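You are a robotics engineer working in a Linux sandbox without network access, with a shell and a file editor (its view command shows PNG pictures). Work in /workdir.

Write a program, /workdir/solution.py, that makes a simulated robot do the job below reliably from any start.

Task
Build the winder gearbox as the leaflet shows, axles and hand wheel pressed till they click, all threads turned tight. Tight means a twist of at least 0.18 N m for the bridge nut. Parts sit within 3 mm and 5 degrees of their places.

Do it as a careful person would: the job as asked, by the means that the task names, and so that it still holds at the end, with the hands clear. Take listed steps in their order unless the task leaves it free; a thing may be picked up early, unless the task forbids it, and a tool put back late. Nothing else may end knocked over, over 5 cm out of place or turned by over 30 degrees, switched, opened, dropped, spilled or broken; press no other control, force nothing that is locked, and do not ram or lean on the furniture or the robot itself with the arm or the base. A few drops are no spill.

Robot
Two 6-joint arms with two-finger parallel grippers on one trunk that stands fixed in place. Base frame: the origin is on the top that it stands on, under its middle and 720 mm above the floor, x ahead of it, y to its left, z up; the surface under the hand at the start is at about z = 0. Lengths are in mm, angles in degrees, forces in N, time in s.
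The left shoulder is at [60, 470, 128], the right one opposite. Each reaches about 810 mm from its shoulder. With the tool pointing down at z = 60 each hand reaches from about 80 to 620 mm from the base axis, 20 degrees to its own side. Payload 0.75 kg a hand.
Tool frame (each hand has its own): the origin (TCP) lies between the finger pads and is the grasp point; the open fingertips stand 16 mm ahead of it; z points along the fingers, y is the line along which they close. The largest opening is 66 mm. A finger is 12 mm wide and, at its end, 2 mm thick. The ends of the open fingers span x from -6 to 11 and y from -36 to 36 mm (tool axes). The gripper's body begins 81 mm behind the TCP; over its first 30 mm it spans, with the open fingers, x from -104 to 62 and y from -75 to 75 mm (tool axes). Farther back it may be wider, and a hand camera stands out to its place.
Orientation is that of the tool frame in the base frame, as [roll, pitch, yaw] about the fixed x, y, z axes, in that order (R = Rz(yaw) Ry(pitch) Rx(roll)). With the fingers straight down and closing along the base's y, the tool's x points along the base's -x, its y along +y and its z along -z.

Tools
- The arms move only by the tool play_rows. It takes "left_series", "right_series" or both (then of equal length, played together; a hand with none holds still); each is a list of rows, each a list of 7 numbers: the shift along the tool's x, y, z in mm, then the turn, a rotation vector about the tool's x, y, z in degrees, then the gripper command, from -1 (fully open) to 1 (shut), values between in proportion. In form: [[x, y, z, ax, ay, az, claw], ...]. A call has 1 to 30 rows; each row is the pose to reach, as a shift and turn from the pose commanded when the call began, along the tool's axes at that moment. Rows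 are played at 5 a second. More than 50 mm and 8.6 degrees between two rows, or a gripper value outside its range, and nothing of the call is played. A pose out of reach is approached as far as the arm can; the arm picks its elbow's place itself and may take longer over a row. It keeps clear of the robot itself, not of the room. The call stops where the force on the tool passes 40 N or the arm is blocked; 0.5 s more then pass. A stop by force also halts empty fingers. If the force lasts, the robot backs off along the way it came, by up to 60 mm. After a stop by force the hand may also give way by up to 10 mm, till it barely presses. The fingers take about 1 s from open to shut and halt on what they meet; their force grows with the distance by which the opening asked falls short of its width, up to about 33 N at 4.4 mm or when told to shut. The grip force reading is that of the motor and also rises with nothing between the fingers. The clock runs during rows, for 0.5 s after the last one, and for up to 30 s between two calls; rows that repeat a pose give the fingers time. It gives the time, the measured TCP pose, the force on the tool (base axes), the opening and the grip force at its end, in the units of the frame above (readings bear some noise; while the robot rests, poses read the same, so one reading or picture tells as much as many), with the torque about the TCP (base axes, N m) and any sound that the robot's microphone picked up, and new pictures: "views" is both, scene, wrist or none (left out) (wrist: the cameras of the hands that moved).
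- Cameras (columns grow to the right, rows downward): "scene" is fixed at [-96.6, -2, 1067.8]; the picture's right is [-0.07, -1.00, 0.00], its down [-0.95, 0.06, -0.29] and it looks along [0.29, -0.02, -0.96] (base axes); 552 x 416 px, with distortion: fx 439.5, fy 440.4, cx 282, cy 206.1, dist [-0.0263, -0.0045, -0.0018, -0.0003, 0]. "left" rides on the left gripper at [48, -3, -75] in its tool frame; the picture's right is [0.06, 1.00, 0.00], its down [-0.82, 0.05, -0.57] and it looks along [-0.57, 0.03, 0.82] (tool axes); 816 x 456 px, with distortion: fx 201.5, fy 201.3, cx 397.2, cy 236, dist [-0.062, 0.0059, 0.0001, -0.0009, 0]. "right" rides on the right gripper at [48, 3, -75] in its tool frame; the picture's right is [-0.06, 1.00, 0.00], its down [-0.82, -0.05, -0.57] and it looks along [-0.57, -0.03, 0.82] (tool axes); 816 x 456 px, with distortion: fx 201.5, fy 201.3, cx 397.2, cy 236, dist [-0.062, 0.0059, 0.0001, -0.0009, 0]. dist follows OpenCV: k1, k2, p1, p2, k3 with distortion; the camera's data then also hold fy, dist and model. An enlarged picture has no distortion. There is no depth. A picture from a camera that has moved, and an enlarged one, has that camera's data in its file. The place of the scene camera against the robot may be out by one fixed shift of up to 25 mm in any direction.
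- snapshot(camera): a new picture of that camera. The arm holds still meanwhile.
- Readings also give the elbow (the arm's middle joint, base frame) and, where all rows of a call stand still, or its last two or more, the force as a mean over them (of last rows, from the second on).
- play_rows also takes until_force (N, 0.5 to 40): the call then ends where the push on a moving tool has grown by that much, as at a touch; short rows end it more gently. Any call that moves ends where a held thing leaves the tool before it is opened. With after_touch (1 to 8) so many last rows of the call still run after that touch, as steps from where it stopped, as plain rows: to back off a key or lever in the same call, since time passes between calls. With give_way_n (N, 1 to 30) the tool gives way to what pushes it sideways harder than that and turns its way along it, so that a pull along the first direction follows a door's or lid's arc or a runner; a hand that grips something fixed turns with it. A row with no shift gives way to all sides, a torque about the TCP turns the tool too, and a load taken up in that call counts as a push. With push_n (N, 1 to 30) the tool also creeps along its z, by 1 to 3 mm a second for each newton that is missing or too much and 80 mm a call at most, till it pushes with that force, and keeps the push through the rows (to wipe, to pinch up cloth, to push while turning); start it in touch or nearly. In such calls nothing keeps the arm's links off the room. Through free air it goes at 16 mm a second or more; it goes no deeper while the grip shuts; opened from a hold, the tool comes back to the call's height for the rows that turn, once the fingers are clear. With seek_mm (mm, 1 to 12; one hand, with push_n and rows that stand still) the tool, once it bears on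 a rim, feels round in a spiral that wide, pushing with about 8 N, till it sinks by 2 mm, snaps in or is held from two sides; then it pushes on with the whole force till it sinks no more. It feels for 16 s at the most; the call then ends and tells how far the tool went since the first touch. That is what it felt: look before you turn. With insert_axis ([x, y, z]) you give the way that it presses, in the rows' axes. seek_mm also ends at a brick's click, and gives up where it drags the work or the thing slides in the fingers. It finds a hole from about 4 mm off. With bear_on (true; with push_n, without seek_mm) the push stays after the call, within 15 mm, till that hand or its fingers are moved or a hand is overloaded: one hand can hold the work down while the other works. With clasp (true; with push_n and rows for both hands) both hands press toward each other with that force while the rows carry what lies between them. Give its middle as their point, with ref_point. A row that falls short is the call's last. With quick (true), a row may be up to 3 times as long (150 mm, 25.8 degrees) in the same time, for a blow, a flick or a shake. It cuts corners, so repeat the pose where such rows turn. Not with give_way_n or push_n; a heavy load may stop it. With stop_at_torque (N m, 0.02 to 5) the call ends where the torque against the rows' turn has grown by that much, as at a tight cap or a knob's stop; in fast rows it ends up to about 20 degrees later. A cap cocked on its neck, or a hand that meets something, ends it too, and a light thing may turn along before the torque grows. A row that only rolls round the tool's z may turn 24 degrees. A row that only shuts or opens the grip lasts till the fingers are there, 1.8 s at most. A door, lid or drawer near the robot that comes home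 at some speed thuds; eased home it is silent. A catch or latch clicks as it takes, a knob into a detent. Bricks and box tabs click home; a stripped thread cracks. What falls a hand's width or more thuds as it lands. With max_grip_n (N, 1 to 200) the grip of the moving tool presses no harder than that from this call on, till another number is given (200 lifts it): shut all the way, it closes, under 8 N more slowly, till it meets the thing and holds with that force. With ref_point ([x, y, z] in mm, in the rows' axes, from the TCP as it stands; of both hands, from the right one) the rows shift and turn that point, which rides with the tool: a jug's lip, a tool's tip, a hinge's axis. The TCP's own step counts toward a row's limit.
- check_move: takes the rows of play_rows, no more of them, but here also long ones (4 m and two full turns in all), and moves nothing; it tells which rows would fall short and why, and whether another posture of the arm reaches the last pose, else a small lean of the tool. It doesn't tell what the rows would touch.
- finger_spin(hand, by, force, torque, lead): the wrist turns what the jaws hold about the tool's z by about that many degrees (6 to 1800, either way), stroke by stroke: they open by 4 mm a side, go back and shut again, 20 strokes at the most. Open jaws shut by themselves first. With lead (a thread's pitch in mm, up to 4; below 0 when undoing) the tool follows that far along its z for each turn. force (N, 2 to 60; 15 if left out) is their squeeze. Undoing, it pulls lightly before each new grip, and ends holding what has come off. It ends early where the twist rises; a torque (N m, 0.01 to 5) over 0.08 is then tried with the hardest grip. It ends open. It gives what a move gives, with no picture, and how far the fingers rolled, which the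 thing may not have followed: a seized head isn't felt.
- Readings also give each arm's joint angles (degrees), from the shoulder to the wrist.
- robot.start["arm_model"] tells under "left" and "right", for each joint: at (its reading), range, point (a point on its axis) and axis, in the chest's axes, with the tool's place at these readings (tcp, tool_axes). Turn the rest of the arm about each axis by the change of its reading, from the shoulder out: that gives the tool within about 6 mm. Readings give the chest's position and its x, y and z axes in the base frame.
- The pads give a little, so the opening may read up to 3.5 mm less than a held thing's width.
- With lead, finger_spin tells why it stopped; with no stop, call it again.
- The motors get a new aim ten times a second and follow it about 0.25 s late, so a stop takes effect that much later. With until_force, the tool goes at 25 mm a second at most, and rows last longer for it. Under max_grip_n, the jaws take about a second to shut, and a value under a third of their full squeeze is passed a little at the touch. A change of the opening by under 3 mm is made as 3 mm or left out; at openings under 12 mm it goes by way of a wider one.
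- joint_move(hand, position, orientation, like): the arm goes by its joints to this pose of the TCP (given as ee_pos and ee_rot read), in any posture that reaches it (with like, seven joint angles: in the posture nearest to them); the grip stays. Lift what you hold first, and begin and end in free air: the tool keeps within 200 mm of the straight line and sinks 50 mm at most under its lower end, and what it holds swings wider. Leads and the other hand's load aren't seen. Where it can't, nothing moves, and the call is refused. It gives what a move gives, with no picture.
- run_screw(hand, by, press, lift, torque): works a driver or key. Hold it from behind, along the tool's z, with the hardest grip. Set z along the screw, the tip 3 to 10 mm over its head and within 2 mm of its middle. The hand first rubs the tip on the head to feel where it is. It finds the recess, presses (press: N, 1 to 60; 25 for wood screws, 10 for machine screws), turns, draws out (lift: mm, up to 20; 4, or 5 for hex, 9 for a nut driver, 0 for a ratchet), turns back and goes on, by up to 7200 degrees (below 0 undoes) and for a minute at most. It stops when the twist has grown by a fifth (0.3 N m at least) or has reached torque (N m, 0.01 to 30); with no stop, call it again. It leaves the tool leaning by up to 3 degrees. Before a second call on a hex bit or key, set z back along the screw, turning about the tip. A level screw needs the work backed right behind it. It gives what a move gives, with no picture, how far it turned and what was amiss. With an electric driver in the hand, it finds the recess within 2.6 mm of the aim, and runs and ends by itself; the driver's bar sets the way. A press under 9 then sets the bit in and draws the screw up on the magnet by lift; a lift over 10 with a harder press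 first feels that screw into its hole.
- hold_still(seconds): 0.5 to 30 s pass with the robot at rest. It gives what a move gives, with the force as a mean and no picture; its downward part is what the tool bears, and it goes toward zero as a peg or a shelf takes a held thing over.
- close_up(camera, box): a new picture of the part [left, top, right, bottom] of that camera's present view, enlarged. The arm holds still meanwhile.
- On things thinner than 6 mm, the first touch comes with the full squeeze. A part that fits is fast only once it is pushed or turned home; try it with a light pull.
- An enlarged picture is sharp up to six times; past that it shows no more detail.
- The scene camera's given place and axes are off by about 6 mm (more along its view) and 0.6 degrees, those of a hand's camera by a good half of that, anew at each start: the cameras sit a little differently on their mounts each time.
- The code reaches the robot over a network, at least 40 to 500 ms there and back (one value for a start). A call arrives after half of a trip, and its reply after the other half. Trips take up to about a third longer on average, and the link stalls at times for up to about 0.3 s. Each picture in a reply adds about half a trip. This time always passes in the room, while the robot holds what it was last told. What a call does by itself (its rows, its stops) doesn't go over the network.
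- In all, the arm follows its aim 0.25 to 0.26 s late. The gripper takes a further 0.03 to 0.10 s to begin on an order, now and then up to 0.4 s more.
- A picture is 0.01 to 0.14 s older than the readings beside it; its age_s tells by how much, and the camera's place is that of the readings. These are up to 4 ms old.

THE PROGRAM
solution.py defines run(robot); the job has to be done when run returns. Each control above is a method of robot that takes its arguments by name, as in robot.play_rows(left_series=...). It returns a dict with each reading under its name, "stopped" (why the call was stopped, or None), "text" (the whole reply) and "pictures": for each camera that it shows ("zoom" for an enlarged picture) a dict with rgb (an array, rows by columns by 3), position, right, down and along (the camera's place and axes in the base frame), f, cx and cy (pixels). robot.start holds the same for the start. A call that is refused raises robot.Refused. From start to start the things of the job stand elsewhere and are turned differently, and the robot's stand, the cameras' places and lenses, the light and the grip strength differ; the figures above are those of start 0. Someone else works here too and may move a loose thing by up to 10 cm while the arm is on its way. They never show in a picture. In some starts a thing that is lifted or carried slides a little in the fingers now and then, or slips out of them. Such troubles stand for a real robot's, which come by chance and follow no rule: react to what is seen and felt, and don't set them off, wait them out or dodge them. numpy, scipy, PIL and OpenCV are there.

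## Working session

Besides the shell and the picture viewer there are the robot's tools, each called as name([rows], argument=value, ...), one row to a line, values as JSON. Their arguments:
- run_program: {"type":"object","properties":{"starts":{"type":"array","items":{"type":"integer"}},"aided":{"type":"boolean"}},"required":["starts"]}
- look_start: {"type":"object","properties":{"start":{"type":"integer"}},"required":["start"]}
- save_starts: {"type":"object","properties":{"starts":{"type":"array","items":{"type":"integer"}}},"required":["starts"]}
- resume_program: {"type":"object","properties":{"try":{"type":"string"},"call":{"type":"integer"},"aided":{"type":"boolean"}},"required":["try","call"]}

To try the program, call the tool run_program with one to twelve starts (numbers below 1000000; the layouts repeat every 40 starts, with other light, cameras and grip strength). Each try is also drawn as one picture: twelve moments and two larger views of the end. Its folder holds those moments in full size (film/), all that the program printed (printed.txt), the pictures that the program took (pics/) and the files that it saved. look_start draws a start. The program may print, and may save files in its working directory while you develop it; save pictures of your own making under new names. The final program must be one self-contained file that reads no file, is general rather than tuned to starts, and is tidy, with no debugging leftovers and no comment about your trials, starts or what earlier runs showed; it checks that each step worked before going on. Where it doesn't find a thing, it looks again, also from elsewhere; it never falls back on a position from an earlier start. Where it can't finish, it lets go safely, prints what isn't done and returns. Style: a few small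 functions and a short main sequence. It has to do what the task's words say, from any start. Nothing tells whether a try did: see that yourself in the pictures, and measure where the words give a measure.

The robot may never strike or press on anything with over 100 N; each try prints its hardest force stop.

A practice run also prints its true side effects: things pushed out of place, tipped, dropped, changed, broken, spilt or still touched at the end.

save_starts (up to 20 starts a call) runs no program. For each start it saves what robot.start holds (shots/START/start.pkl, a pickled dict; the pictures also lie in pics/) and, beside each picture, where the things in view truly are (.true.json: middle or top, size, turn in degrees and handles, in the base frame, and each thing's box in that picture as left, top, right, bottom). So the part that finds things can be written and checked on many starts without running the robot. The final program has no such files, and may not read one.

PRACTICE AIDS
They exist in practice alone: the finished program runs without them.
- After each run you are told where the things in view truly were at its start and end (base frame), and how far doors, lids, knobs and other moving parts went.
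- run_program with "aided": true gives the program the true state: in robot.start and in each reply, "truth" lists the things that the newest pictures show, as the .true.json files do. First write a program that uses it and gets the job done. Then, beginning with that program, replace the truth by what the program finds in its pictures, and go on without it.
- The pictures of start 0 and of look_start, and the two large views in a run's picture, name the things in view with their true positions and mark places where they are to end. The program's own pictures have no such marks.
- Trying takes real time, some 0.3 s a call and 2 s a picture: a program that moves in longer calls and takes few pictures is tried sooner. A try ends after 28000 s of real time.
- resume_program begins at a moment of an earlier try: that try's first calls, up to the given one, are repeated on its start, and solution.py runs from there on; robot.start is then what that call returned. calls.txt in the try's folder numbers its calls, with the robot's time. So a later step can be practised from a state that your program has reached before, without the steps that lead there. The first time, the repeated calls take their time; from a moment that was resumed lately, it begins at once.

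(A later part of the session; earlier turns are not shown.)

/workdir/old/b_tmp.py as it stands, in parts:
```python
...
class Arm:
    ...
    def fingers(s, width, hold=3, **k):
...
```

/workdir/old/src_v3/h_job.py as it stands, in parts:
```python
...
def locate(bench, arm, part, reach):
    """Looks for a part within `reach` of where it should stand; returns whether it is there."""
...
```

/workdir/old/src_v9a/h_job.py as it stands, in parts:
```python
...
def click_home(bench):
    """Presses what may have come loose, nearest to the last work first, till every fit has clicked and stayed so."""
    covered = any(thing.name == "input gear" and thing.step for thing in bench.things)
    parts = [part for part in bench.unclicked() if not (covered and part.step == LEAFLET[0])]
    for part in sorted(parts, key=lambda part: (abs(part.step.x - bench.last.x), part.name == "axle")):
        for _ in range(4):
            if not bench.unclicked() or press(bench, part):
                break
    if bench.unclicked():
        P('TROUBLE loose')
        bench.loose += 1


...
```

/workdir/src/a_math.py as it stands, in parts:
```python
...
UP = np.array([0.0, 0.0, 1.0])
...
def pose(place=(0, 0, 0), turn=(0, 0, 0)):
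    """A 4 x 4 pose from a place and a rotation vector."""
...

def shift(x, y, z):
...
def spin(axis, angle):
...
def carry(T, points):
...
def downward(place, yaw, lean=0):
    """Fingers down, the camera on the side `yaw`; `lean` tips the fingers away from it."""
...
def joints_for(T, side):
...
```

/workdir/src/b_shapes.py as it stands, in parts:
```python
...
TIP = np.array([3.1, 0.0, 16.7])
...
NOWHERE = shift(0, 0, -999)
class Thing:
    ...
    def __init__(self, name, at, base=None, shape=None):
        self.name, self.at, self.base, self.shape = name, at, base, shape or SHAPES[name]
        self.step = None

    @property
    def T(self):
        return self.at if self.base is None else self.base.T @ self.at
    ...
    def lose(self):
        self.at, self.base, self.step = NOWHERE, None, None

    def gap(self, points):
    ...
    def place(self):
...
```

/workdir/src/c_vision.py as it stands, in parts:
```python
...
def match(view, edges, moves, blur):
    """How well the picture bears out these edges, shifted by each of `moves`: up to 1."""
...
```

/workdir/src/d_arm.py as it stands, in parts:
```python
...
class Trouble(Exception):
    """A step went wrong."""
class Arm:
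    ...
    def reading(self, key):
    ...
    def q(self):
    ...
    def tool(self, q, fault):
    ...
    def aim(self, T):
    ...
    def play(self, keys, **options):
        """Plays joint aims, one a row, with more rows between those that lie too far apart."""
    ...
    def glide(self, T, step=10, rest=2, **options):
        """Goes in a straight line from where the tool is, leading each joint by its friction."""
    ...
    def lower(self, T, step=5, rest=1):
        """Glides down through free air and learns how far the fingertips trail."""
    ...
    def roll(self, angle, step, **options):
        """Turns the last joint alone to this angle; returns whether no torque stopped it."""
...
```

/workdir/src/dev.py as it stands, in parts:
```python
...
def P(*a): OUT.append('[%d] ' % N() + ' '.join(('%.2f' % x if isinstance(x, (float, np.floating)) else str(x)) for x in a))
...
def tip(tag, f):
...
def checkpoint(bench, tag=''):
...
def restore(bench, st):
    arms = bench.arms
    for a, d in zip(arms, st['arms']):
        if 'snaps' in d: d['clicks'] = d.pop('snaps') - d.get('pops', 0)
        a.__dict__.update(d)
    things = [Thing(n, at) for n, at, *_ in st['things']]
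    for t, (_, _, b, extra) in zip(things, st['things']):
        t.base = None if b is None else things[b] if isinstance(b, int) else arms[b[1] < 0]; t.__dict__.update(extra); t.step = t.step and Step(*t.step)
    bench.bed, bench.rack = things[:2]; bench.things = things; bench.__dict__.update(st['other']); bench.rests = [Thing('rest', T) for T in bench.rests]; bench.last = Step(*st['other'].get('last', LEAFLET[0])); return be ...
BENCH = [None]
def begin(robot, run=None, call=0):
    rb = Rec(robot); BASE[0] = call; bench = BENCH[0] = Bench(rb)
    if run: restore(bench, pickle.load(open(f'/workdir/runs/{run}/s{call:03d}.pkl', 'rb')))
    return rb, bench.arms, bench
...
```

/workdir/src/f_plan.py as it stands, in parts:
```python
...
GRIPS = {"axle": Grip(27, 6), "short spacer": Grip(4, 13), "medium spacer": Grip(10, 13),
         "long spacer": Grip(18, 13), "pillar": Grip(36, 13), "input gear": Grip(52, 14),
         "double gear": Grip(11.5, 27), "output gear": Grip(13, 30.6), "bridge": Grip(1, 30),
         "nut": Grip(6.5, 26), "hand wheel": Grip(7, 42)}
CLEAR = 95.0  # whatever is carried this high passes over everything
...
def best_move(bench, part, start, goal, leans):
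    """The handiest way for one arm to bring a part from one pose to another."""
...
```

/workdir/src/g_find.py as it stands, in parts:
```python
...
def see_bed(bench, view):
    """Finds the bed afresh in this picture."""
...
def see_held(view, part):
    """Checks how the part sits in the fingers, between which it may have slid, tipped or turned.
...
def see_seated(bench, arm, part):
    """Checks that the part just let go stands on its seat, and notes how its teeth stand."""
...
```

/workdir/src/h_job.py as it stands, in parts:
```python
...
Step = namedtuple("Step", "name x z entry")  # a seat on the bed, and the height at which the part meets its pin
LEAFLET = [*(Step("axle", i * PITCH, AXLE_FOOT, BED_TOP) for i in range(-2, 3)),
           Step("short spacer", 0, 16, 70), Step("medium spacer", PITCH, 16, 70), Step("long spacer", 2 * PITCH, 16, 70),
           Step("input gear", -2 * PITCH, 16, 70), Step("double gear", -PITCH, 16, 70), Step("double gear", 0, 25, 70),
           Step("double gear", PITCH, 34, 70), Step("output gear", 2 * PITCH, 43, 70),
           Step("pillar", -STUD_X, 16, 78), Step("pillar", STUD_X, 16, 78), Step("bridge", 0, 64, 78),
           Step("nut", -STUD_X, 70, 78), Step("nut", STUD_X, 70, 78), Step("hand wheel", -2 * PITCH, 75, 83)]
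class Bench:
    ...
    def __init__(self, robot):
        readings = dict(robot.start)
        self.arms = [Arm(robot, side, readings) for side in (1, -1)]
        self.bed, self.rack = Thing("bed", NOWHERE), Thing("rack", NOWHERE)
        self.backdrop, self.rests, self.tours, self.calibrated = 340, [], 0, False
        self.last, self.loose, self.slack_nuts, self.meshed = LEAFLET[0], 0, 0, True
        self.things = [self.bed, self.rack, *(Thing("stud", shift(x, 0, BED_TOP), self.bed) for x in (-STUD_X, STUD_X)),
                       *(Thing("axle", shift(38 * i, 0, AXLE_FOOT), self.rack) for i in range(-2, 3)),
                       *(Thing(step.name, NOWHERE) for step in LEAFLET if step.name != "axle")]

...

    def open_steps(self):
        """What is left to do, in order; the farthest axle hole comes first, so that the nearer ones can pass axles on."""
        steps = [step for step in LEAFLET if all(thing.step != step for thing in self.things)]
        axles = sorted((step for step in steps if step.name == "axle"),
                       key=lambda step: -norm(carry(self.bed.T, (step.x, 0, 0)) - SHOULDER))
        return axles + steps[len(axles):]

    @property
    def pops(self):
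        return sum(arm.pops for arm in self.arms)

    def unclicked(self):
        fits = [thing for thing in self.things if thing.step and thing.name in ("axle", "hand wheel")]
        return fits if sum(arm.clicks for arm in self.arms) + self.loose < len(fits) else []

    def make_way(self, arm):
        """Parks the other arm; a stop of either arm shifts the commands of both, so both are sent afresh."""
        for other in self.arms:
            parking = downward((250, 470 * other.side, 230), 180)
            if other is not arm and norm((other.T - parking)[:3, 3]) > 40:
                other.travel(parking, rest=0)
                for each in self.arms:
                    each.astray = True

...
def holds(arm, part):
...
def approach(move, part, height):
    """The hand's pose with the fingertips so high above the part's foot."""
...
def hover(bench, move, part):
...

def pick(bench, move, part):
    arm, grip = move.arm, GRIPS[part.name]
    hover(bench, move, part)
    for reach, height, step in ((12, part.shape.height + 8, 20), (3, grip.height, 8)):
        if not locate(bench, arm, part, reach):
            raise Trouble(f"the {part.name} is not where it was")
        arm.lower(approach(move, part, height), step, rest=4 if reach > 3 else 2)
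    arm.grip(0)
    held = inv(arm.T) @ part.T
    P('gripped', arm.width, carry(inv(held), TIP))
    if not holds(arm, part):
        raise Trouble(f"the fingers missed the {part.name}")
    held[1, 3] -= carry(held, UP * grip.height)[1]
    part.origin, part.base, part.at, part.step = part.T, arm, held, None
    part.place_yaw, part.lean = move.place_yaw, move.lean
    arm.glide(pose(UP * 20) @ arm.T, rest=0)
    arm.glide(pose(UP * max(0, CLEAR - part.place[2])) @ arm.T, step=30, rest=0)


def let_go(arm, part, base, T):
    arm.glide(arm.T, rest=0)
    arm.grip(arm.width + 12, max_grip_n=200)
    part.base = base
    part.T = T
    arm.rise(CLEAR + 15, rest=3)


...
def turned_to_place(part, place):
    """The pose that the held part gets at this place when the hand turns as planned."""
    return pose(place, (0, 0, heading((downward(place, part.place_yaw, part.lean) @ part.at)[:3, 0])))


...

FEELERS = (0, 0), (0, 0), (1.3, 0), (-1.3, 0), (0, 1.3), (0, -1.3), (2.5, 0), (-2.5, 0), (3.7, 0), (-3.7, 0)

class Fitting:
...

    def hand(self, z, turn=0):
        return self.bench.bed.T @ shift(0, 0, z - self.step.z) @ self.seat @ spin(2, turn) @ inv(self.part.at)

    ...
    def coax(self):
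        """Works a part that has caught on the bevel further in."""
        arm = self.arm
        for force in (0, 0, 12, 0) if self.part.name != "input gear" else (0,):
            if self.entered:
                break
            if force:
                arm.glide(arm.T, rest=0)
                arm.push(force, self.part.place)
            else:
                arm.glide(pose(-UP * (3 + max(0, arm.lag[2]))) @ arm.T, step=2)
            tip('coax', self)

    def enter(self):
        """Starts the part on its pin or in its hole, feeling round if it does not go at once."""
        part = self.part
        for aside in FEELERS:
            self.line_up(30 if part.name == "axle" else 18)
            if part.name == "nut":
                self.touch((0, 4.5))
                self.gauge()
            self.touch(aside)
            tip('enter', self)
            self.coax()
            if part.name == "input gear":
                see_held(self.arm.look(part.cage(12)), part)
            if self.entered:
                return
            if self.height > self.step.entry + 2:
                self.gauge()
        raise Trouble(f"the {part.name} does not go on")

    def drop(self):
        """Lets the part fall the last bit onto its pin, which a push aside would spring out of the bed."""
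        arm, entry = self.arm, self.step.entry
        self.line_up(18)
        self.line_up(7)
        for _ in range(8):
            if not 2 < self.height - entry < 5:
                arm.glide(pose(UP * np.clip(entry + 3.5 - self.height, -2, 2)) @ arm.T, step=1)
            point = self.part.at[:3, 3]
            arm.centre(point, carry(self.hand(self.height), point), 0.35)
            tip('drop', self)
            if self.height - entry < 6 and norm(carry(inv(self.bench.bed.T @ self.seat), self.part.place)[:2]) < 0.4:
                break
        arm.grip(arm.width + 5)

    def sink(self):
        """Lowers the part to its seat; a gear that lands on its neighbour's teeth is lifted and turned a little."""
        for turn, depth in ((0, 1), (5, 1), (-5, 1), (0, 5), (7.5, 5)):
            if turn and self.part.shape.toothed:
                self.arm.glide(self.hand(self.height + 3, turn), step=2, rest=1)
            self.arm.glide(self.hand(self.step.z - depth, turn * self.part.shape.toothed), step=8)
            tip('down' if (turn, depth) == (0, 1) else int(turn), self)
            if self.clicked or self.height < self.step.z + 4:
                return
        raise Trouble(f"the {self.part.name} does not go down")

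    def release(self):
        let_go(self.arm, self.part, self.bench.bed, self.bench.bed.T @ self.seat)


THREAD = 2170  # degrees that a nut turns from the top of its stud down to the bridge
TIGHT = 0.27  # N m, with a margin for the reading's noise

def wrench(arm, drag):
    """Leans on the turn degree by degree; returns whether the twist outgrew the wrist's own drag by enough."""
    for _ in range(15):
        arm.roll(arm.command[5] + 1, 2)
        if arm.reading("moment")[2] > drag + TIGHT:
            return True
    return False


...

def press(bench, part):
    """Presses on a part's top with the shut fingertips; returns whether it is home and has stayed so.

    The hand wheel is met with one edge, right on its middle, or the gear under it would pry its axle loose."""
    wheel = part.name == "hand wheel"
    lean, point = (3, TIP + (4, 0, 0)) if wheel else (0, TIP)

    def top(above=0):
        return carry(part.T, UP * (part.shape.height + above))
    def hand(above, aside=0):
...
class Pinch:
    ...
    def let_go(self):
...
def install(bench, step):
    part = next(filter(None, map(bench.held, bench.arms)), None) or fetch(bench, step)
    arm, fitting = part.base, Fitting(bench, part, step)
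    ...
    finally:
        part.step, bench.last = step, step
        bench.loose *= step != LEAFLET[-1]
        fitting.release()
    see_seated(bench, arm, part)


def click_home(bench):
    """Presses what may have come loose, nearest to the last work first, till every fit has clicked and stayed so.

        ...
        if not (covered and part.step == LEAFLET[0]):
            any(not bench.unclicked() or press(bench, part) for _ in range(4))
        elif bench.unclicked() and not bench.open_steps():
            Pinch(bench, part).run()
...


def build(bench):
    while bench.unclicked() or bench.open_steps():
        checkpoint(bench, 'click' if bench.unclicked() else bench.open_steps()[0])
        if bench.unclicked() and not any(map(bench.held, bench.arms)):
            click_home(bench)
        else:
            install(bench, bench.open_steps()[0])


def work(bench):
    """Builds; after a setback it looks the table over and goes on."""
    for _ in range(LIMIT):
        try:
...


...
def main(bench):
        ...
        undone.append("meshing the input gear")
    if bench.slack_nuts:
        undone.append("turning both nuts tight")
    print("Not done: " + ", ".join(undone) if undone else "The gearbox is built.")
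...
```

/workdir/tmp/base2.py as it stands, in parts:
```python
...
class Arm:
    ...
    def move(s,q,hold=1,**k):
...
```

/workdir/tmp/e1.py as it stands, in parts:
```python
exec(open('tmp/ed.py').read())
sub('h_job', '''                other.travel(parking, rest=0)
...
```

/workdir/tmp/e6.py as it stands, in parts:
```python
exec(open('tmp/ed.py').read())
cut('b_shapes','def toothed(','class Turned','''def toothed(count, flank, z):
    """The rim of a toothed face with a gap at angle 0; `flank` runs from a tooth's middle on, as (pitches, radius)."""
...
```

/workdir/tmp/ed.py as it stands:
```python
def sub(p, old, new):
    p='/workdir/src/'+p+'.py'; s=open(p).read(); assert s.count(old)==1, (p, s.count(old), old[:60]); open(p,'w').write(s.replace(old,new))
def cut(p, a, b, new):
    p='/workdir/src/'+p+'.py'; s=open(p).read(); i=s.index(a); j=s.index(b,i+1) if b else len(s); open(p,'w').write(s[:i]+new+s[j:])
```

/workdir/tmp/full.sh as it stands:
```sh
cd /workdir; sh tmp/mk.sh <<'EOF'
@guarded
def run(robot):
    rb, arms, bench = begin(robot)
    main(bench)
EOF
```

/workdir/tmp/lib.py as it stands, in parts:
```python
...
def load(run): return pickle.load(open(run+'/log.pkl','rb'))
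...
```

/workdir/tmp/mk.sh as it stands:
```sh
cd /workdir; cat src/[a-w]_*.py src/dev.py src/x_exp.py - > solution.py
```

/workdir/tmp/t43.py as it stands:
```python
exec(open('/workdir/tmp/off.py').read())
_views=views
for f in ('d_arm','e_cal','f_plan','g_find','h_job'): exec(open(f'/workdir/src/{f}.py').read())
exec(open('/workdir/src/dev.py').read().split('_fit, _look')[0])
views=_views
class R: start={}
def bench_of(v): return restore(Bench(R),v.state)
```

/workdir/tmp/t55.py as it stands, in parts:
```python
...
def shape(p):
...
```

```bash
cd /workdir && cat > tmp/show.py <<'EOF'
import pickle,sys,re
run,a,b,side,names=sys.argv[1],int(sys.argv[2]),int(sys.argv[3]),sys.argv[4],sys.argv[5].split(',')
L=pickle.load(open(f'/workdir/runs/{run}/log.pkl','rb'))
base=int(re.findall(r'\[(\d+)\] ===== end',open(f'/workdir/runs/{run}/out.txt').read())[0])-len(L)+1
for i in range(a,b+1):
    n,k,r=L[i-base]
    rows=k.get(side+'_series')
    print(i,n[:5],len(rows) if rows else '',r.get('time'),r.get(side+'_ee_pos'),r.get(side+'_ee_rot'),'w',r.get(side+'_gripper_width'),r.get(side+'_ft_force'),r.get(side+'_moment'),[l[:60] for l in r['text'].split('\n') if l.startswith(('heard','stopped'))] or '',[(t['name'][-6:],t['centre'],t['tilt']) for t in r.get('truth') or [] if any(x in t['name'] for x in names)] or '')
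EOF
python3 tmp/show.py 052_start10 1036 1048 left nut,bed | cut -c1-260; grep -h "\] tight" -r runs/048_*/out.txt runs/052_*/out.txt runs/05[3-9]*/out.txt | cut -c1-200;  python3 tmp/ex.py 052_start10 546 670 bridge,input | grep -v "fit see_bed\|  bear\|  ease" | cut -c1-200
```

```text
1036 play_ 30 1837.1 [290.9, 50.2, 97.2] [177.5, 2.4, -28.7] w 24.6 [-1.0, 2.7, -0.1] [0.12, -0.13, 0.14]  [('ox bed', [226.0, -50.0, 39.0], 0)]
1037 play_ 3 1838.5 [291.1, 51.0, 97.8] [177.7, 2.5, -29.0] w 37.6 [-4.1, 8.8, -3.1] [-0.14, 0.02, -0.14]  [('ox bed', [226.0, -50.0, 39.0], 0)]
1038 play_ 1 1839.2 [291.3, 50.3, 97.7] [177.6, 2.3, -29.0] w 37.6 [1.4, -0.1, -0.2] [0.05, 0.1, -0.11]  [('ox bed', [226.0, -50.0, 39.0], 0)]
1039 play_ 14 1842.6 [290.8, 49.3, 96.4] [176.8, -1.3, -89.7] w 37.6 [4.3, -8.7, 0.7] [0.12, -0.02, -0.18]  [('ox bed', [226.0, -50.0, 39.0], 0)]
1040 play_ 5 1844.5 [289.9, 49.7, 96.2] [176.8, -1.1, -89.1] w 24.6 [2.4, -6.1, -0.1] [0.11, 0.23, -0.1]  [('ox bed', [226.0, -50.0, 39.0], 0)]
1041 play_ 30 1853.9 [289.2, 50.3, 96.2] [180.0, -3.5, -162.7] w 24.6 [-3.4, 5.5, -0.1] [-0.24, 0.14, 0.18]  [('ox bed', [226.0, -50.0, 39.0], 0)]
1042 play_ 30 1860.5 [290.1, 51.5, 96.0] [-176.7, -1.2, 122.7] w 24.6 [-4.0, 6.6, 0.6] [-0.11, -0.13, 0.18]  [('ox bed', [226.0, -50.0, 39.0], 0)]
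1043 play_ 30 1871.0 [291.8, 51.3, 95.9] [-178.1, 2.7, 49.3] w 24.6 [0.2, -0.8, -0.5] [0.1, -0.05, 0.49]  [('ox bed', [226.0, -50.0, 39.0], 0)]
1044 play_ 30 1875.8 [300.7, 53.8, 97.6] [178.9, 2.2, 0.5] w 0.0 [2.2, -1.1, 1.0] [-0.03, 0.09, -0.07] ['stopped in row 20 (left hand): the held thing left the tool;'] [('ox bed', [223.0, -49.0, 39.0], 0)]
1045 play_ 5 1877.8 [300.4, 53.5, 97.6] [178.8, 2.3, 0.6] w 38.0 [0.8, -1.5, 0.4] [0.1, 0.03, 0.06]  [('ox bed', [223.0, -49.0, 39.0], 0)]
1046 play_ 3 1879.0 [301.9, 50.9, 138.5] [177.6, 1.5, 0.5] w 38.0 [0.4, 0.7, -4.8] [-0.08, -0.01, 0.09]  [('ox bed', [223.0, -49.0, 39.0], 0)]
1047 joint  1879.7 [302.3, 49.7, 138.8] [177.3, 1.5, 0.5] w 38.0 [3.3, -4.5, 0.9] [0.15, -0.03, 0.02]  [('ox bed', [223.0, -49.0, 39.0], 0)]
1048 play_ 27 1885.7 [293.0, 49.5, 120.6] [-176.5, -0.2, 124.9] w 38.0 [2.0, -2.6, 3.5] [0.12, 0.07, -0.17]  [('ox bed', [223.0, -49.0, 39.0], 0)]
[883] tight 2168.44 0.40 [0.17 0.11 0.1  0.11 0.08 0.11 0.17] [-1.43  2.85  4.73]
[963] tight 2174.12 0.38 [0.16 0.1  0.09 0.09 0.15 0.14 0.1 ] [0.32 1.93 4.63]
[916] tight 2175.03 0.43 [0.15 0.19 0.12 0.1  0.15 0.16 0.17] [-2.21  0.11  3.81]
[998] tight 2175.34 0.48 [0.13 0.1  0.14 0.13 0.09 0.13 0.17] [-0.11  1.12  4.33]
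[646] tight 2171.24 0.47 [0.14 0.12 0.1  0.12 0.13 0.13 0.13] [-0.46  0.58  4.77]
[891] tight 2167.74 0.44 [0.12 0.1  0.13 0.16 0.12 0.14 0.18] [-0.63  0.09  3.99]
[950] tight 2165.77 0.42 [0.19 0.13 0.13 0.13 0.12 0.13 0.15] [ 1.21 -0.9   5.57]
[728] tight 2164.51 0.40 [0.08 0.13 0.12 0.13 0.09 0.06 0.09] [-0.58  1.26  3.99]
[686] tight 2194.22 0.42 [0.15 0.16 0.13 0.12 0.1  0.09 0.14 0.08] [-1.91  0.09  6.13]
[766] tight 2171.04 0.53 [0.15 0.06 0.1  0.09 0.11 0.08 0.1  0.1 ] [-0.19  2.54  6.77]
[971] tight 2258.51 0.42 [0.15 0.15 0.07 0.13 0.1  0.11 0.11 0.15] [-0.61 -3.76  9.48]
[1056] tight 2229.68 0.45 [0.15 0.18 0.19 0.18 0.18 0.14 0.15 0.14] [-0.23 -5.18 10.62]
[653] tight 2191.32 0.44 [0.15 0.14 0.09 0.1  0.11 0.16 0.18 0.1 ] [-0.73  4.69  5.1 ]
[734] tight 2185.46 0.51 [0.15 0.14 0.15 0.15 0.18 0.12 0.16 0.13] [-0.6   0.17  5.83]
[676] tight 2177.41 0.52 [0.15 0.08 0.09 0.1  0.11 0.16 0.14 0.06] [-0.4   0.32  5.09]
546 down [ 0.61 -0.27 1.16 -0.15 0.06] F [4.3, -5.3, 8.4] w 12.10 [([185.0, -106.0, 50.0], 0), ([401.0, -64.0, 15.0], 0)]
550  bed 0.82 
550 seated 0.82 
550 ===== Step(name='bridge', x=0, z=64, entry=78) t 939.50 
550 move bridge [402.21 -62.75 12. ] 1.69 right (0, np.float64(89.69999999999997), np.float64(235.67721156534452)) True 
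554  fit locate 345 1.00 [-0.12 -0.28 0.42 0.32] 
556  fit locate 329 0.90 [ 0.16 -0.33 -0.12 0.02] 
558 gripped 29.40 [ 0.81 -0.09 -2.43] [([185.0, -106.0, 50.0], 0), ([401.0, -64.0, 15.0], 0)]
560 ===== held t 960.30 
563 held 0.85 0.85 [-0.01 -0.04 0.05] [ 0.1 -0.02 0.08] [([185.0, -106.0, 50.0], 0), ([227.0, -47.0, 96.0], 1)]
563  bed 0.82 
567 enter [-0.38 -0.18 9.57 -0.33 0.97] F [0.4, 1.6, 5.6] w 29.40 c3[ 0.02 -0.56] [([185.0, -106.0, 50.0], 0), ([226.0, -46.0, 76.0], 1)]
568 heard: pop [([185.0, -105.0, 50.0], 1), ([226.0, -45.0, 74.0], 3)]
568 down [ 0.69 0.8 7.12 0.27 -0.73] F [2.2, 5.3, 12.6] w 29.40 [([185.0, -105.0, 50.0], 1), ([226.0, -45.0, 74.0], 3)]
569 5 [ 0.7 0.65 7.13 0.17 -0.83] F [-1.7, -3.0, 13.2] w 29.40 
570 -5 [ 0.75 0.69 7.13 0.17 -0.73] F [-2.3, -1.6, 13.5] w 29.40 
571 0 [ 0.74 0.68 7.12 0.27 -1.03] F [0.0, -0.8, 19.8] w 29.40 
572 7 [ 0.8 0.72 7.02 0.37 -1.33] F [0.7, 1.8, 19.1] w 29.40 
572 SLIP? the bridge does not go down 29.40 
572 TROUBLE the bridge does not go down 
585 ===== click t 1007.20 
585 ===== held t 1007.20 
589 held 0.78 0.70 [0. 3.03 0.01] [ 0.27 -0.24 1.92] [([185.0, -106.0, 50.0], 0), ([226.0, -47.0, 98.0], 5)]
589  bed 0.83 
591 enter [ 0.49 -1.07 10.52 -0.43 0.89] F [-4.1, -8.0, 3.5] w 29.40 c1[ 0.19 -0.15] [([185.0, -106.0, 50.0], 0), ([228.0, -46.0, 79.0], 1)]
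592 coax [ 0.49 -1.07 10.52 -0.43 0.89] F [2.5, 4.7, 10.8] w 29.40 
593 coax [ 0.54 -1.04 10.51 -0.33 0.68] F [1.9, 4.1, 11.6] w 29.40 
595 coax [ 0.52 -1.17 10.51 -0.33 0.68] F [2.9, 6.1, 13.4] w 29.40 
596 coax [ 0.46 -1.09 10.51 -0.33 0.68] F [0.5, 0.6, 12.6] w 29.40 
598 held 0.76 0.73 [ 0.01 -3.04 0.15] [0. 0.2 0.01] [([185.0, -106.0, 50.0], 0), ([227.0, -45.0, 100.0], 2)]
598  bed 0.83 
600 enter [-1.17 -0.06 6.07 -0.34 1.88] F [-4.2, -8.1, -0.7] w 29.40 c1[-0.47 -0.23] [([185.0, -106.0, 50.0], 0), ([226.0, -46.0, 75.0], 3)]
601 down [ 0.61 0.17 5.02 0.17 -0.62] F [3.3, 10.0, 5.9] w 29.40 [([185.0, -105.0, 50.0], 1), ([227.0, -45.0, 74.0], 3)]
602 5 [ 0.69 0.12 5.01 0.27 -0.72] F [-0.3, -2.2, 11.4] w 29.40 
603 -5 [ 0.64 0.21 5.02 0.17 -0.42] F [-4.3, -12.6, 7.9] w 29.40 
604 0 [ 0.71 0.22 4.81 0.27 -1.02] F [0.2, -0.6, 19.1] w 29.40 
605 7 [ 0.74 0.27 4.81 0.27 -0.82] F [-5.2, -14.3, 14.5] w 29.40 
605 SLIP? the bridge does not go down 29.40 
605 TROUBLE the bridge does not go down 
618 ===== click t 1063.00 
618 ===== held t 1063.00 
622 held 0.80 0.74 [-0. 2.95 -0.07] [-0.22 -0.01 -0.12] [([185.0, -106.0, 50.0], 0), ([226.0, -47.0, 99.0], 4)]
622  bed 0.85 
631 enter [ 0.98 0.73 6.55 -0.03 0.4 ] F [-1.7, -3.9, 1.0] w 29.40 c8[ 0.02 -0.48] [([185.0, -106.0, 50.0], 0), ([226.0, -45.0, 76.0], 2)]
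632 down [ 1.22 0.05 -1.45 0.08 -0.3 ] F [1.3, 5.5, 2.7] w 29.40 [([185.0, -106.0, 50.0], 0), ([226.0, -45.0, 67.0], 1)]
636  bed 0.77 
636 seated 0.81 
636 ===== click t 1088.70 
636 press axle 0.00 right 255 
638  bed 0.90 
638 leaning [-0.4 0. -0. ] 
652 STOP stopped in row 2 (right hand): the force on the tool passed its limit at 40 N (the readings are from after the stop); the commanded pose is now the measured one 
652 TROUBLE stopped in row 2 (right hand): the force on the tool passed its limit at 40 N (the readings are from after the stop); the commanded pose is now the measured one 
```

```bash
cd /workdir && cat > tmp/t116.py <<'EOF'
exec(open('/workdir/tmp/t43.py').read())
import re
def ee(r,n): return pose(r[n+'_ee_pos'],Rotation.from_euler('xyz',r[n+'_ee_rot'],degrees=True).as_rotvec(degrees=True))
for r in sorted(sum((glob.glob('/workdir/runs/%s_start*'%a) for a in sys.argv[1:]),[])):
    L=pickle.load(open(r+'/log.pkl','rb')); step=None; txt=open(r+'/out.txt').read()
    base=int(re.findall(r'\[(\d+)\] ===== end',txt)[0])-len(L)+1
    V=None
    for l in txt.split('\n'):
        m=re.search(r"===== Step\(name='([^']*)'",l)
        if m: step=m.group(1)
        m=re.match(r"\[(\d+)\] (enter|down) \[([^\]]*)\]",l)
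        if m and step=='bridge':
            n=int(m.group(1)); V=V or list(views(r.split('/')[-1]))
            v=[v for v in V if v.n<n and v.who=='line_up'][-1]; b=bench_of(v); part=[t for t in b.things if isinstance(t.base,Arm)][0]; arm=part.base
            class A:
                def __init__(s,T): s.T=T
            mark=lambda *a,**k:None
            part.base=A(v.fingers.T); see_held(v,part); see_bed(b,v)
            out=[]
            for k in (n-1,n) if m.group(2)=='enter' else (n,):
                rep=L[k-base][2]
                if arm.name+'_ee_pos' not in rep: continue
                T=inv(b.bed.T)@arm.tool(joints_for(ee(rep,arm.name),arm.side),arm.fault)@part.at
                out.append((carry(T,[(-115,0,0),(115,0,0)])-[(-115,0,78),(115,0,78)]).ravel().round(1))
            print(r.split('/')[-1],n,m.group(2),*out,[t['tilt'] for t in L[n-base][2].get('truth') or [] if 'gearbox bridge' in t['name']])
EOF
python3 tmp/t116.py 048 052
```

```text
048_start2 650 enter [ 0.  -0.5  3.2  0.   1.1  3.3] [ 0.4 -0.7 -4.3  0.4  0.5 -2.5] [0]
048_start2 651 down [  0.5  -0.3 -12.4   0.5  -0.5 -12.6] [1]
048_start5 848 enter [ 0.  -0.1  4.9  0.   0.9  4.8] [ 0.1 -0.6 -5.8  0.1  0.4 -9.6] [1]
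048_start5 849 down [  0.9   0.8 -14.6   0.9   1.5 -14.7] [0]
048_start6 587 enter [-0.2 -0.4  4.6 -0.2 -0.5  3.6] [ 1.  -0.1 -7.   1.  -0.1 -2.9] [1]
048_start6 588 down [  0.5  -0.4 -13.7   0.5  -0.3 -12.6] [0]
048_start7 779 enter [ 0.1 -0.1  5.   0.1 -0.1  6.1] [ 0.4 -0.9 -9.7  0.3 -0.9 -3.8] [2]
048_start7 780 down [  0.3   0.3 -14.6   0.3   0.6 -14.5] [0]
048_start8 668 enter [-0.4  0.8  4.3 -0.4 -0.   3.8] [-1.   0.8 -5.  -1.  -0.1 -3.1] [0]
048_start8 669 down [ -0.6   0.1 -14.9  -0.6  -0.3 -14.9] [0]
052_start1 620 enter [-0.4  0.4  4.2 -0.4  0.4  2.7] [ 0.2 -0.8 -6.8  0.2 -0.  -5.2] [0]
052_start1 621 down [ -0.    0.8 -14.7  -0.   -0.3 -14.2] [0]
052_start10 567 enter [ 0.  -0.   5.9  0.  -0.   6.4] [-0.4 -0.2 -2.5 -0.4 -0.2 -6.4] [1]
052_start10 568 down [ 0.7  1.  -8.4  0.7  0.6 -5.4] [3]
052_start10 591 enter [ 0.3  0.2  4.6  0.3 -0.4  4.2] [ 0.5 -0.3 -1.7  0.5 -1.8 -5.3] [1]
052_start10 600 enter [0.3 0.5 7.1 0.3 0.6 6.8] [ -1.1  -0.3  -4.2  -1.2   0.2 -11.7] [3]
052_start10 601 down [  0.6   0.3 -10.2   0.6   0.1  -7.7] [3]
052_start10 631 enter [-0.1  0.9  2.7 -0.1 -1.   3.6] [ 1.   1.7 -6.7  1.  -0.2 -8.2] [2]
052_start10 632 down [  1.2   0.6 -16.    1.2  -0.5 -14.9] [1]
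052_start11 581 enter [-0.9 -0.1  7.5 -0.9  0.2  6.3] [  1.2  -0.1 -11.1   1.2  -1.   -5. ] [2]
052_start11 582 down [ -0.3   0.6 -14.3  -0.3   0.5 -13.9] [0]
052_start3 586 enter [ 0.4 -0.9  4.3  0.4 -0.4  4.8] [ 0.   0.7 -5.8  0.   0.9 -7.2] [2]
052_start3 587 down [  0.    0.2 -14.    0.    0.4 -13.9] [0]
```

```bash
cd /workdir && cp -r src old/src_v9b && python3 - <<'EOF'
exec(open('tmp/ed.py').read())
sub('b_shapes','''        self.step = None

    @property
    def T(self):''','''        self.step = None  # the leaflet's step that it was fitted for
        self.origin = self.stance = None  # while held: where it stood, and the hand's yaw and lean for placing it
        self.turned, self.tight = 0, False  # of a nut

    @property
    def T(self):''')
sub('b_shapes','''        self.at, self.base, self.step = NOWHERE, None, None
''','''        self.at, self.base, self.step, self.turned = NOWHERE, None, None, 0
''')
sub('h_job','''self.last, self.loose, self.slack_nuts, self.meshed = LEAFLET[0], 0, 0, True''','''self.last, self.loose, self.meshed = LEAFLET[0], 0, True''')
sub('h_job','''    def make_way(self, arm):''','''    def slack_nuts(self):
        return [thing for thing in self.things if thing.step and thing.name == "nut" and not thing.tight]

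    def make_way(self, arm):''')
cut('h_job','def pick(bench, move, part):','def let_go(','''def grasp(bench, move, part):
    arm, grip = move.arm, GRIPS[part.name]
    hover(bench, move, part)
    for reach, height, step in ((12, part.shape.height + 8, 20), (3, grip.height, 8)):
        if not locate(bench, arm, part, reach):
            raise Trouble(f"the {part.name} is not where it was")
        arm.lower(approach(move, part, height), step, rest=4 if reach > 3 else 2)
    arm.grip(0)
    held = inv(arm.T) @ part.T
    P('gripped', arm.width, carry(inv(held), TIP))
    if not holds(arm, part):
        raise Trouble(f"the fingers missed the {part.name}")
    held[1, 3] -= carry(held, UP * grip.height)[1]
    part.origin, part.stance, part.base, part.at = part.T, (move.place_yaw, move.lean), arm, held


def pick(bench, move, part):
    grasp(bench, move, part)
    part.step = None
    move.arm.glide(pose(UP * 20) @ move.arm.T, rest=0)
    move.arm.glide(pose(UP * max(0, CLEAR - part.place[2])) @ move.arm.T, step=30, rest=0)


''')
sub('h_job','downward(place, part.place_yaw, part.lean)','downward(place, *part.stance)')
sub('h_job','FEELERS = (0, 0), (0, 0), (1.3, 0), (-1.3, 0), (0, 1.3), (0, -1.3), (2.5, 0), (-2.5, 0), (3.7, 0), (-3.7, 0)',
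 'FEELERS = (0.6, 0), (0.6, 0), (1.9, 0), (-0.7, 0), (0.6, 1.3), (0.6, -1.3), (3.1, 0), (-1.9, 0), (4.3, 0), (-3.1, 0)')
sub('h_job','''    @property
    def clicked(self):''','''    @property
    def offset(self):
        return norm(carry(inv(self.bench.bed.T @ self.seat), self.part.place)[:2])

    @property
    def clicked(self):''')
sub('h_job','''    def hand(self, z, turn=0):
        return self.bench.bed.T @ shift(0, 0, z - self.step.z) @ self.seat @ spin(2, turn) @ inv(self.part.at)''',
'''    def hand(self, z, nudge=pose()):
        return self.bench.bed.T @ shift(0, 0, z - self.step.z) @ self.seat @ nudge @ inv(self.part.at)''')
sub('h_job','''        """Works a part that has caught on the bevel further in."""''','''        """Works a part that has caught on the bevel further in; one that bears beside it would only tip."""''')
sub('h_job','''            if self.entered:
                break
            if force:''','''            if self.entered or self.height > self.step.entry - 1.5 and self.offset > 1.8:
                break
            if force:''')
sub('h_job','''if self.height - entry < 6 and norm(carry(inv(self.bench.bed.T @ self.seat), self.part.place)[:2]) < 0.4:''','''if self.height - entry < 6 and self.offset < 0.4:''')
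cut('h_job','    def sink(self):','    def release(self):','''    def sink(self):
        """Lowers the part to its seat; one that lands on a neighbour is lifted and turned or shifted a little."""
        turns = [(spin(2, turn), depth) for turn, depth in ((5, 1), (-5, 1), (0, 5), (7.5, 5))]
        shifts = [(shift(x, y, 0), 3) for x, y in ((0, 1.5), (0, -1.5), (1.5, 0), (-1.5, 0))]
        for i, (nudge, depth) in enumerate([(pose(), 1)] + (turns if self.part.shape.toothed else shifts)):
            if i:
                self.arm.glide(self.hand(self.height + 3, nudge), step=2, rest=1)
            self.arm.glide(self.hand(self.step.z - depth, nudge), step=8)
            tip('down' if not i else 'again', self)
            if self.offset > 5:
                break
            if self.clicked or self.height < self.step.z + (2.5 if self.part.name == "bridge" else 4):
                return
        raise Trouble(f"the {self.part.name} does not go down")

''')
cut('h_job','def wrench(arm, drag):','def press(bench, part):','''def stroke(arm, step, drag):
    """Turns the wrist as far as it goes; returns whether the twist stayed light all the way."""
    while arm.command[5] < 149:
        if not arm.roll(min(150, arm.command[5] + 29.5 * step), step, stop_at_torque=0.15) or arm.twist > drag + 0.15:
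            return False
    return True


def wrench(arm, drag):
    """Leans on the turn degree by degree; returns whether the twist outgrew the wrist's own drag by enough."""
    for _ in range(15):
        if arm.twist > drag + TIGHT:
            return True
        arm.roll(arm.command[5] + 1, 2)
    return False


def run_down(arm, nut):
    """Turns the held nut stroke by stroke, following it down its stud, till it is tight."""
    low = min(0, 5 - carry(inv(nut.T), carry(arm.T, TIP))[2]) - 2
    start, drag = pose(UP * (low + min(nut.turned, THREAD) / 360)) @ arm.T, [0.15]
    for count in range(12):
        if count:
            arm.grip(38)
        arm.play([np.r_[arm.aim(pose(-UP * min(nut.turned, THREAD) / 360) @ start)[:5], arm.command[5]]])
        if count:
            arm.roll(-150, 22)
            arm.grip(0)
        if not holds(arm, nut):
            break
        begun = arm.q[5]
        try:
            light = stroke(arm, 10.1 if nut.turned < THREAD - 320 else 2.5, np.median(drag))
        finally:
            nut.turned += arm.q[5] - begun
        P('turned', nut.turned, carry(inv(start), arm.T[:3, 3]), arm.reading('ft_force'), arm.twist)
        if light:
            drag.append(arm.twist)
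        elif nut.turned > THREAD - 600 and wrench(arm, np.median(drag)):
            nut.tight = True
            P('tight', nut.turned, arm.twist, np.array(drag), carry(inv(start), arm.T[:3, 3]))
            return
    raise Trouble("the nut does not come tight")


def tighten(bench, nut):
    """Screws down a nut that has been started on its stud; if it was let go, it is taken afresh."""
    if nut.base is bench.bed:
        grasp(bench, best_move(bench, nut, nut.T, nut.T, [0]), nut)
    arm = nut.base
    try:
        run_down(arm, nut)
    finally:
        let_go(arm, nut, bench.bed, bench.bed.T @ shift(nut.step.x, 0, nut.step.z + max(0, THREAD - nut.turned) / 360))
    see_seated(bench, arm, nut)


''')
cut('h_job','''    try:
        if part.name == "nut":
            bench.slack_nuts += 1''','def click_home(bench):','''    part.step, bench.last = step, step
    bench.loose *= step != LEAFLET[-1]
    if part.name != "nut":
        fitting.release()
        see_seated(bench, arm, part)


''')
sub('h_job','''            any(not bench.unclicked() or press(bench, part) for _ in range(4))
''','''            for _ in range(4):
                if not bench.unclicked() or press(bench, part):
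                    break
''')
cut('h_job','def build(bench):','def work(bench):','''def build(bench):
    while bench.slack_nuts() or bench.unclicked() or bench.open_steps():
        checkpoint(bench, 'tighten' if bench.slack_nuts() else 'click' if bench.unclicked() else bench.open_steps()[0])
        if bench.slack_nuts():
            tighten(bench, bench.slack_nuts()[0])
        elif bench.unclicked() and not any(map(bench.held, bench.arms)):
            click_home(bench)
        else:
            install(bench, bench.open_steps()[0])


''')
sub('h_job','    if bench.slack_nuts:\n','    if bench.slack_nuts():\n')
sub('d_arm','''    @property
    def repose(self):''','''    @property
    def twist(self):
        return self.reading("moment")[2]

    @property
    def repose(self):''')
sub('dev','''t.step = t.step and Step(*t.step)
''','''t.step = t.step and Step(*t.step)
    for t, (*_, extra) in zip(things, st['things']):
        if 'place_yaw' in extra: t.stance = t.place_yaw, t.lean
        if 'tight' not in extra: t.tight = bool(t.step)
    st['other'].pop('slack_nuts', 0)
''')
EOF
sed -i 's/arm\.twist/arm.torque/g' src/h_job.py; sed -i 's/def twist(self)/def torque(self)/' src/d_arm.py; sh tmp/full.sh; python3 tmp/lint.py | grep -v "unused local"
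```

```text
undefined top above
unused: ['os', 'run', 'say', 'snap', 'time', 'truths']
unused attrs: []
unknown attrs: ['__dict__', '_getframe', 'as_euler', 'as_rotvec', 'bevel', 'co_name', 'cost', 'entry', 'f_code', 'foot', 'format_exc', 'goal', 'lean', 'lstsq', 'normal', 'pick_yaw', 'pincher', 'place_yaw', 'points', 'setter', 'solve', 'teeth', 'top', 'uv', 'write', 'x', 'z']
```

```bash
cd /workdir && python3 - <<'EOF'
exec(open('tmp/ed.py').read())
sub('h_job','''max(0, THREAD - nut.turned) / 360))
    see_seated(bench, arm, nut)
''','''max(0, THREAD - nut.turned) / 360))
        see_seated(bench, arm, nut)
''')
EOF
sh tmp/full.sh; cp -r src old/src_v10; cat tmp/brief.py
```

```text
import sys,glob,re
for d in sorted(glob.glob(f'/workdir/runs/{sys.argv[1]}*')):
    try: L=open(d+'/out.txt').read().split('\n')
    except: print(d,'no out'); continue
    o=[]; last=''
    for l in L:
        m=re.match(r'\[(\d+)\] (.*)',l)
        if not m: 
            if l.strip(): last=l.strip()[:120]
            continue
        n,t=m.groups()
        if t.startswith('====='):
            k=re.match(r"===== Step\(name='(.*?)', x=(?:np.float64\()?(-?\d+)",t)
            if k: o.append(' |%s:%s%s'%(n,''.join(w[0] for w in k.group(1).split()).upper(),k.group(2)))
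            elif 'click' in t: o.append(' |%s:click'%n)
            elif 'end' in t: o.append(' END@%s %s %s'%(n,t.split()[-1],last))
        elif t.startswith('enter'): o.append('.')
        elif t.startswith('heard'): o.append(' '+t[7:])
        elif t.startswith('press'): o.append(' P%d'%float(re.search(r'-?[\d.]+',t).group()))
        elif t.startswith('move') and t.endswith('False'): o.append(' relay')
        elif re.match(r'-?\d+ \[',t): o.append('~')
        elif t.startswith(('TROUBLE','STOP','REFUSED','DONE')) and 'torque' not in t: o.append('\n   <%s %s>'%(n,t[:100]))
    print(d[14:],''.join(o))
```

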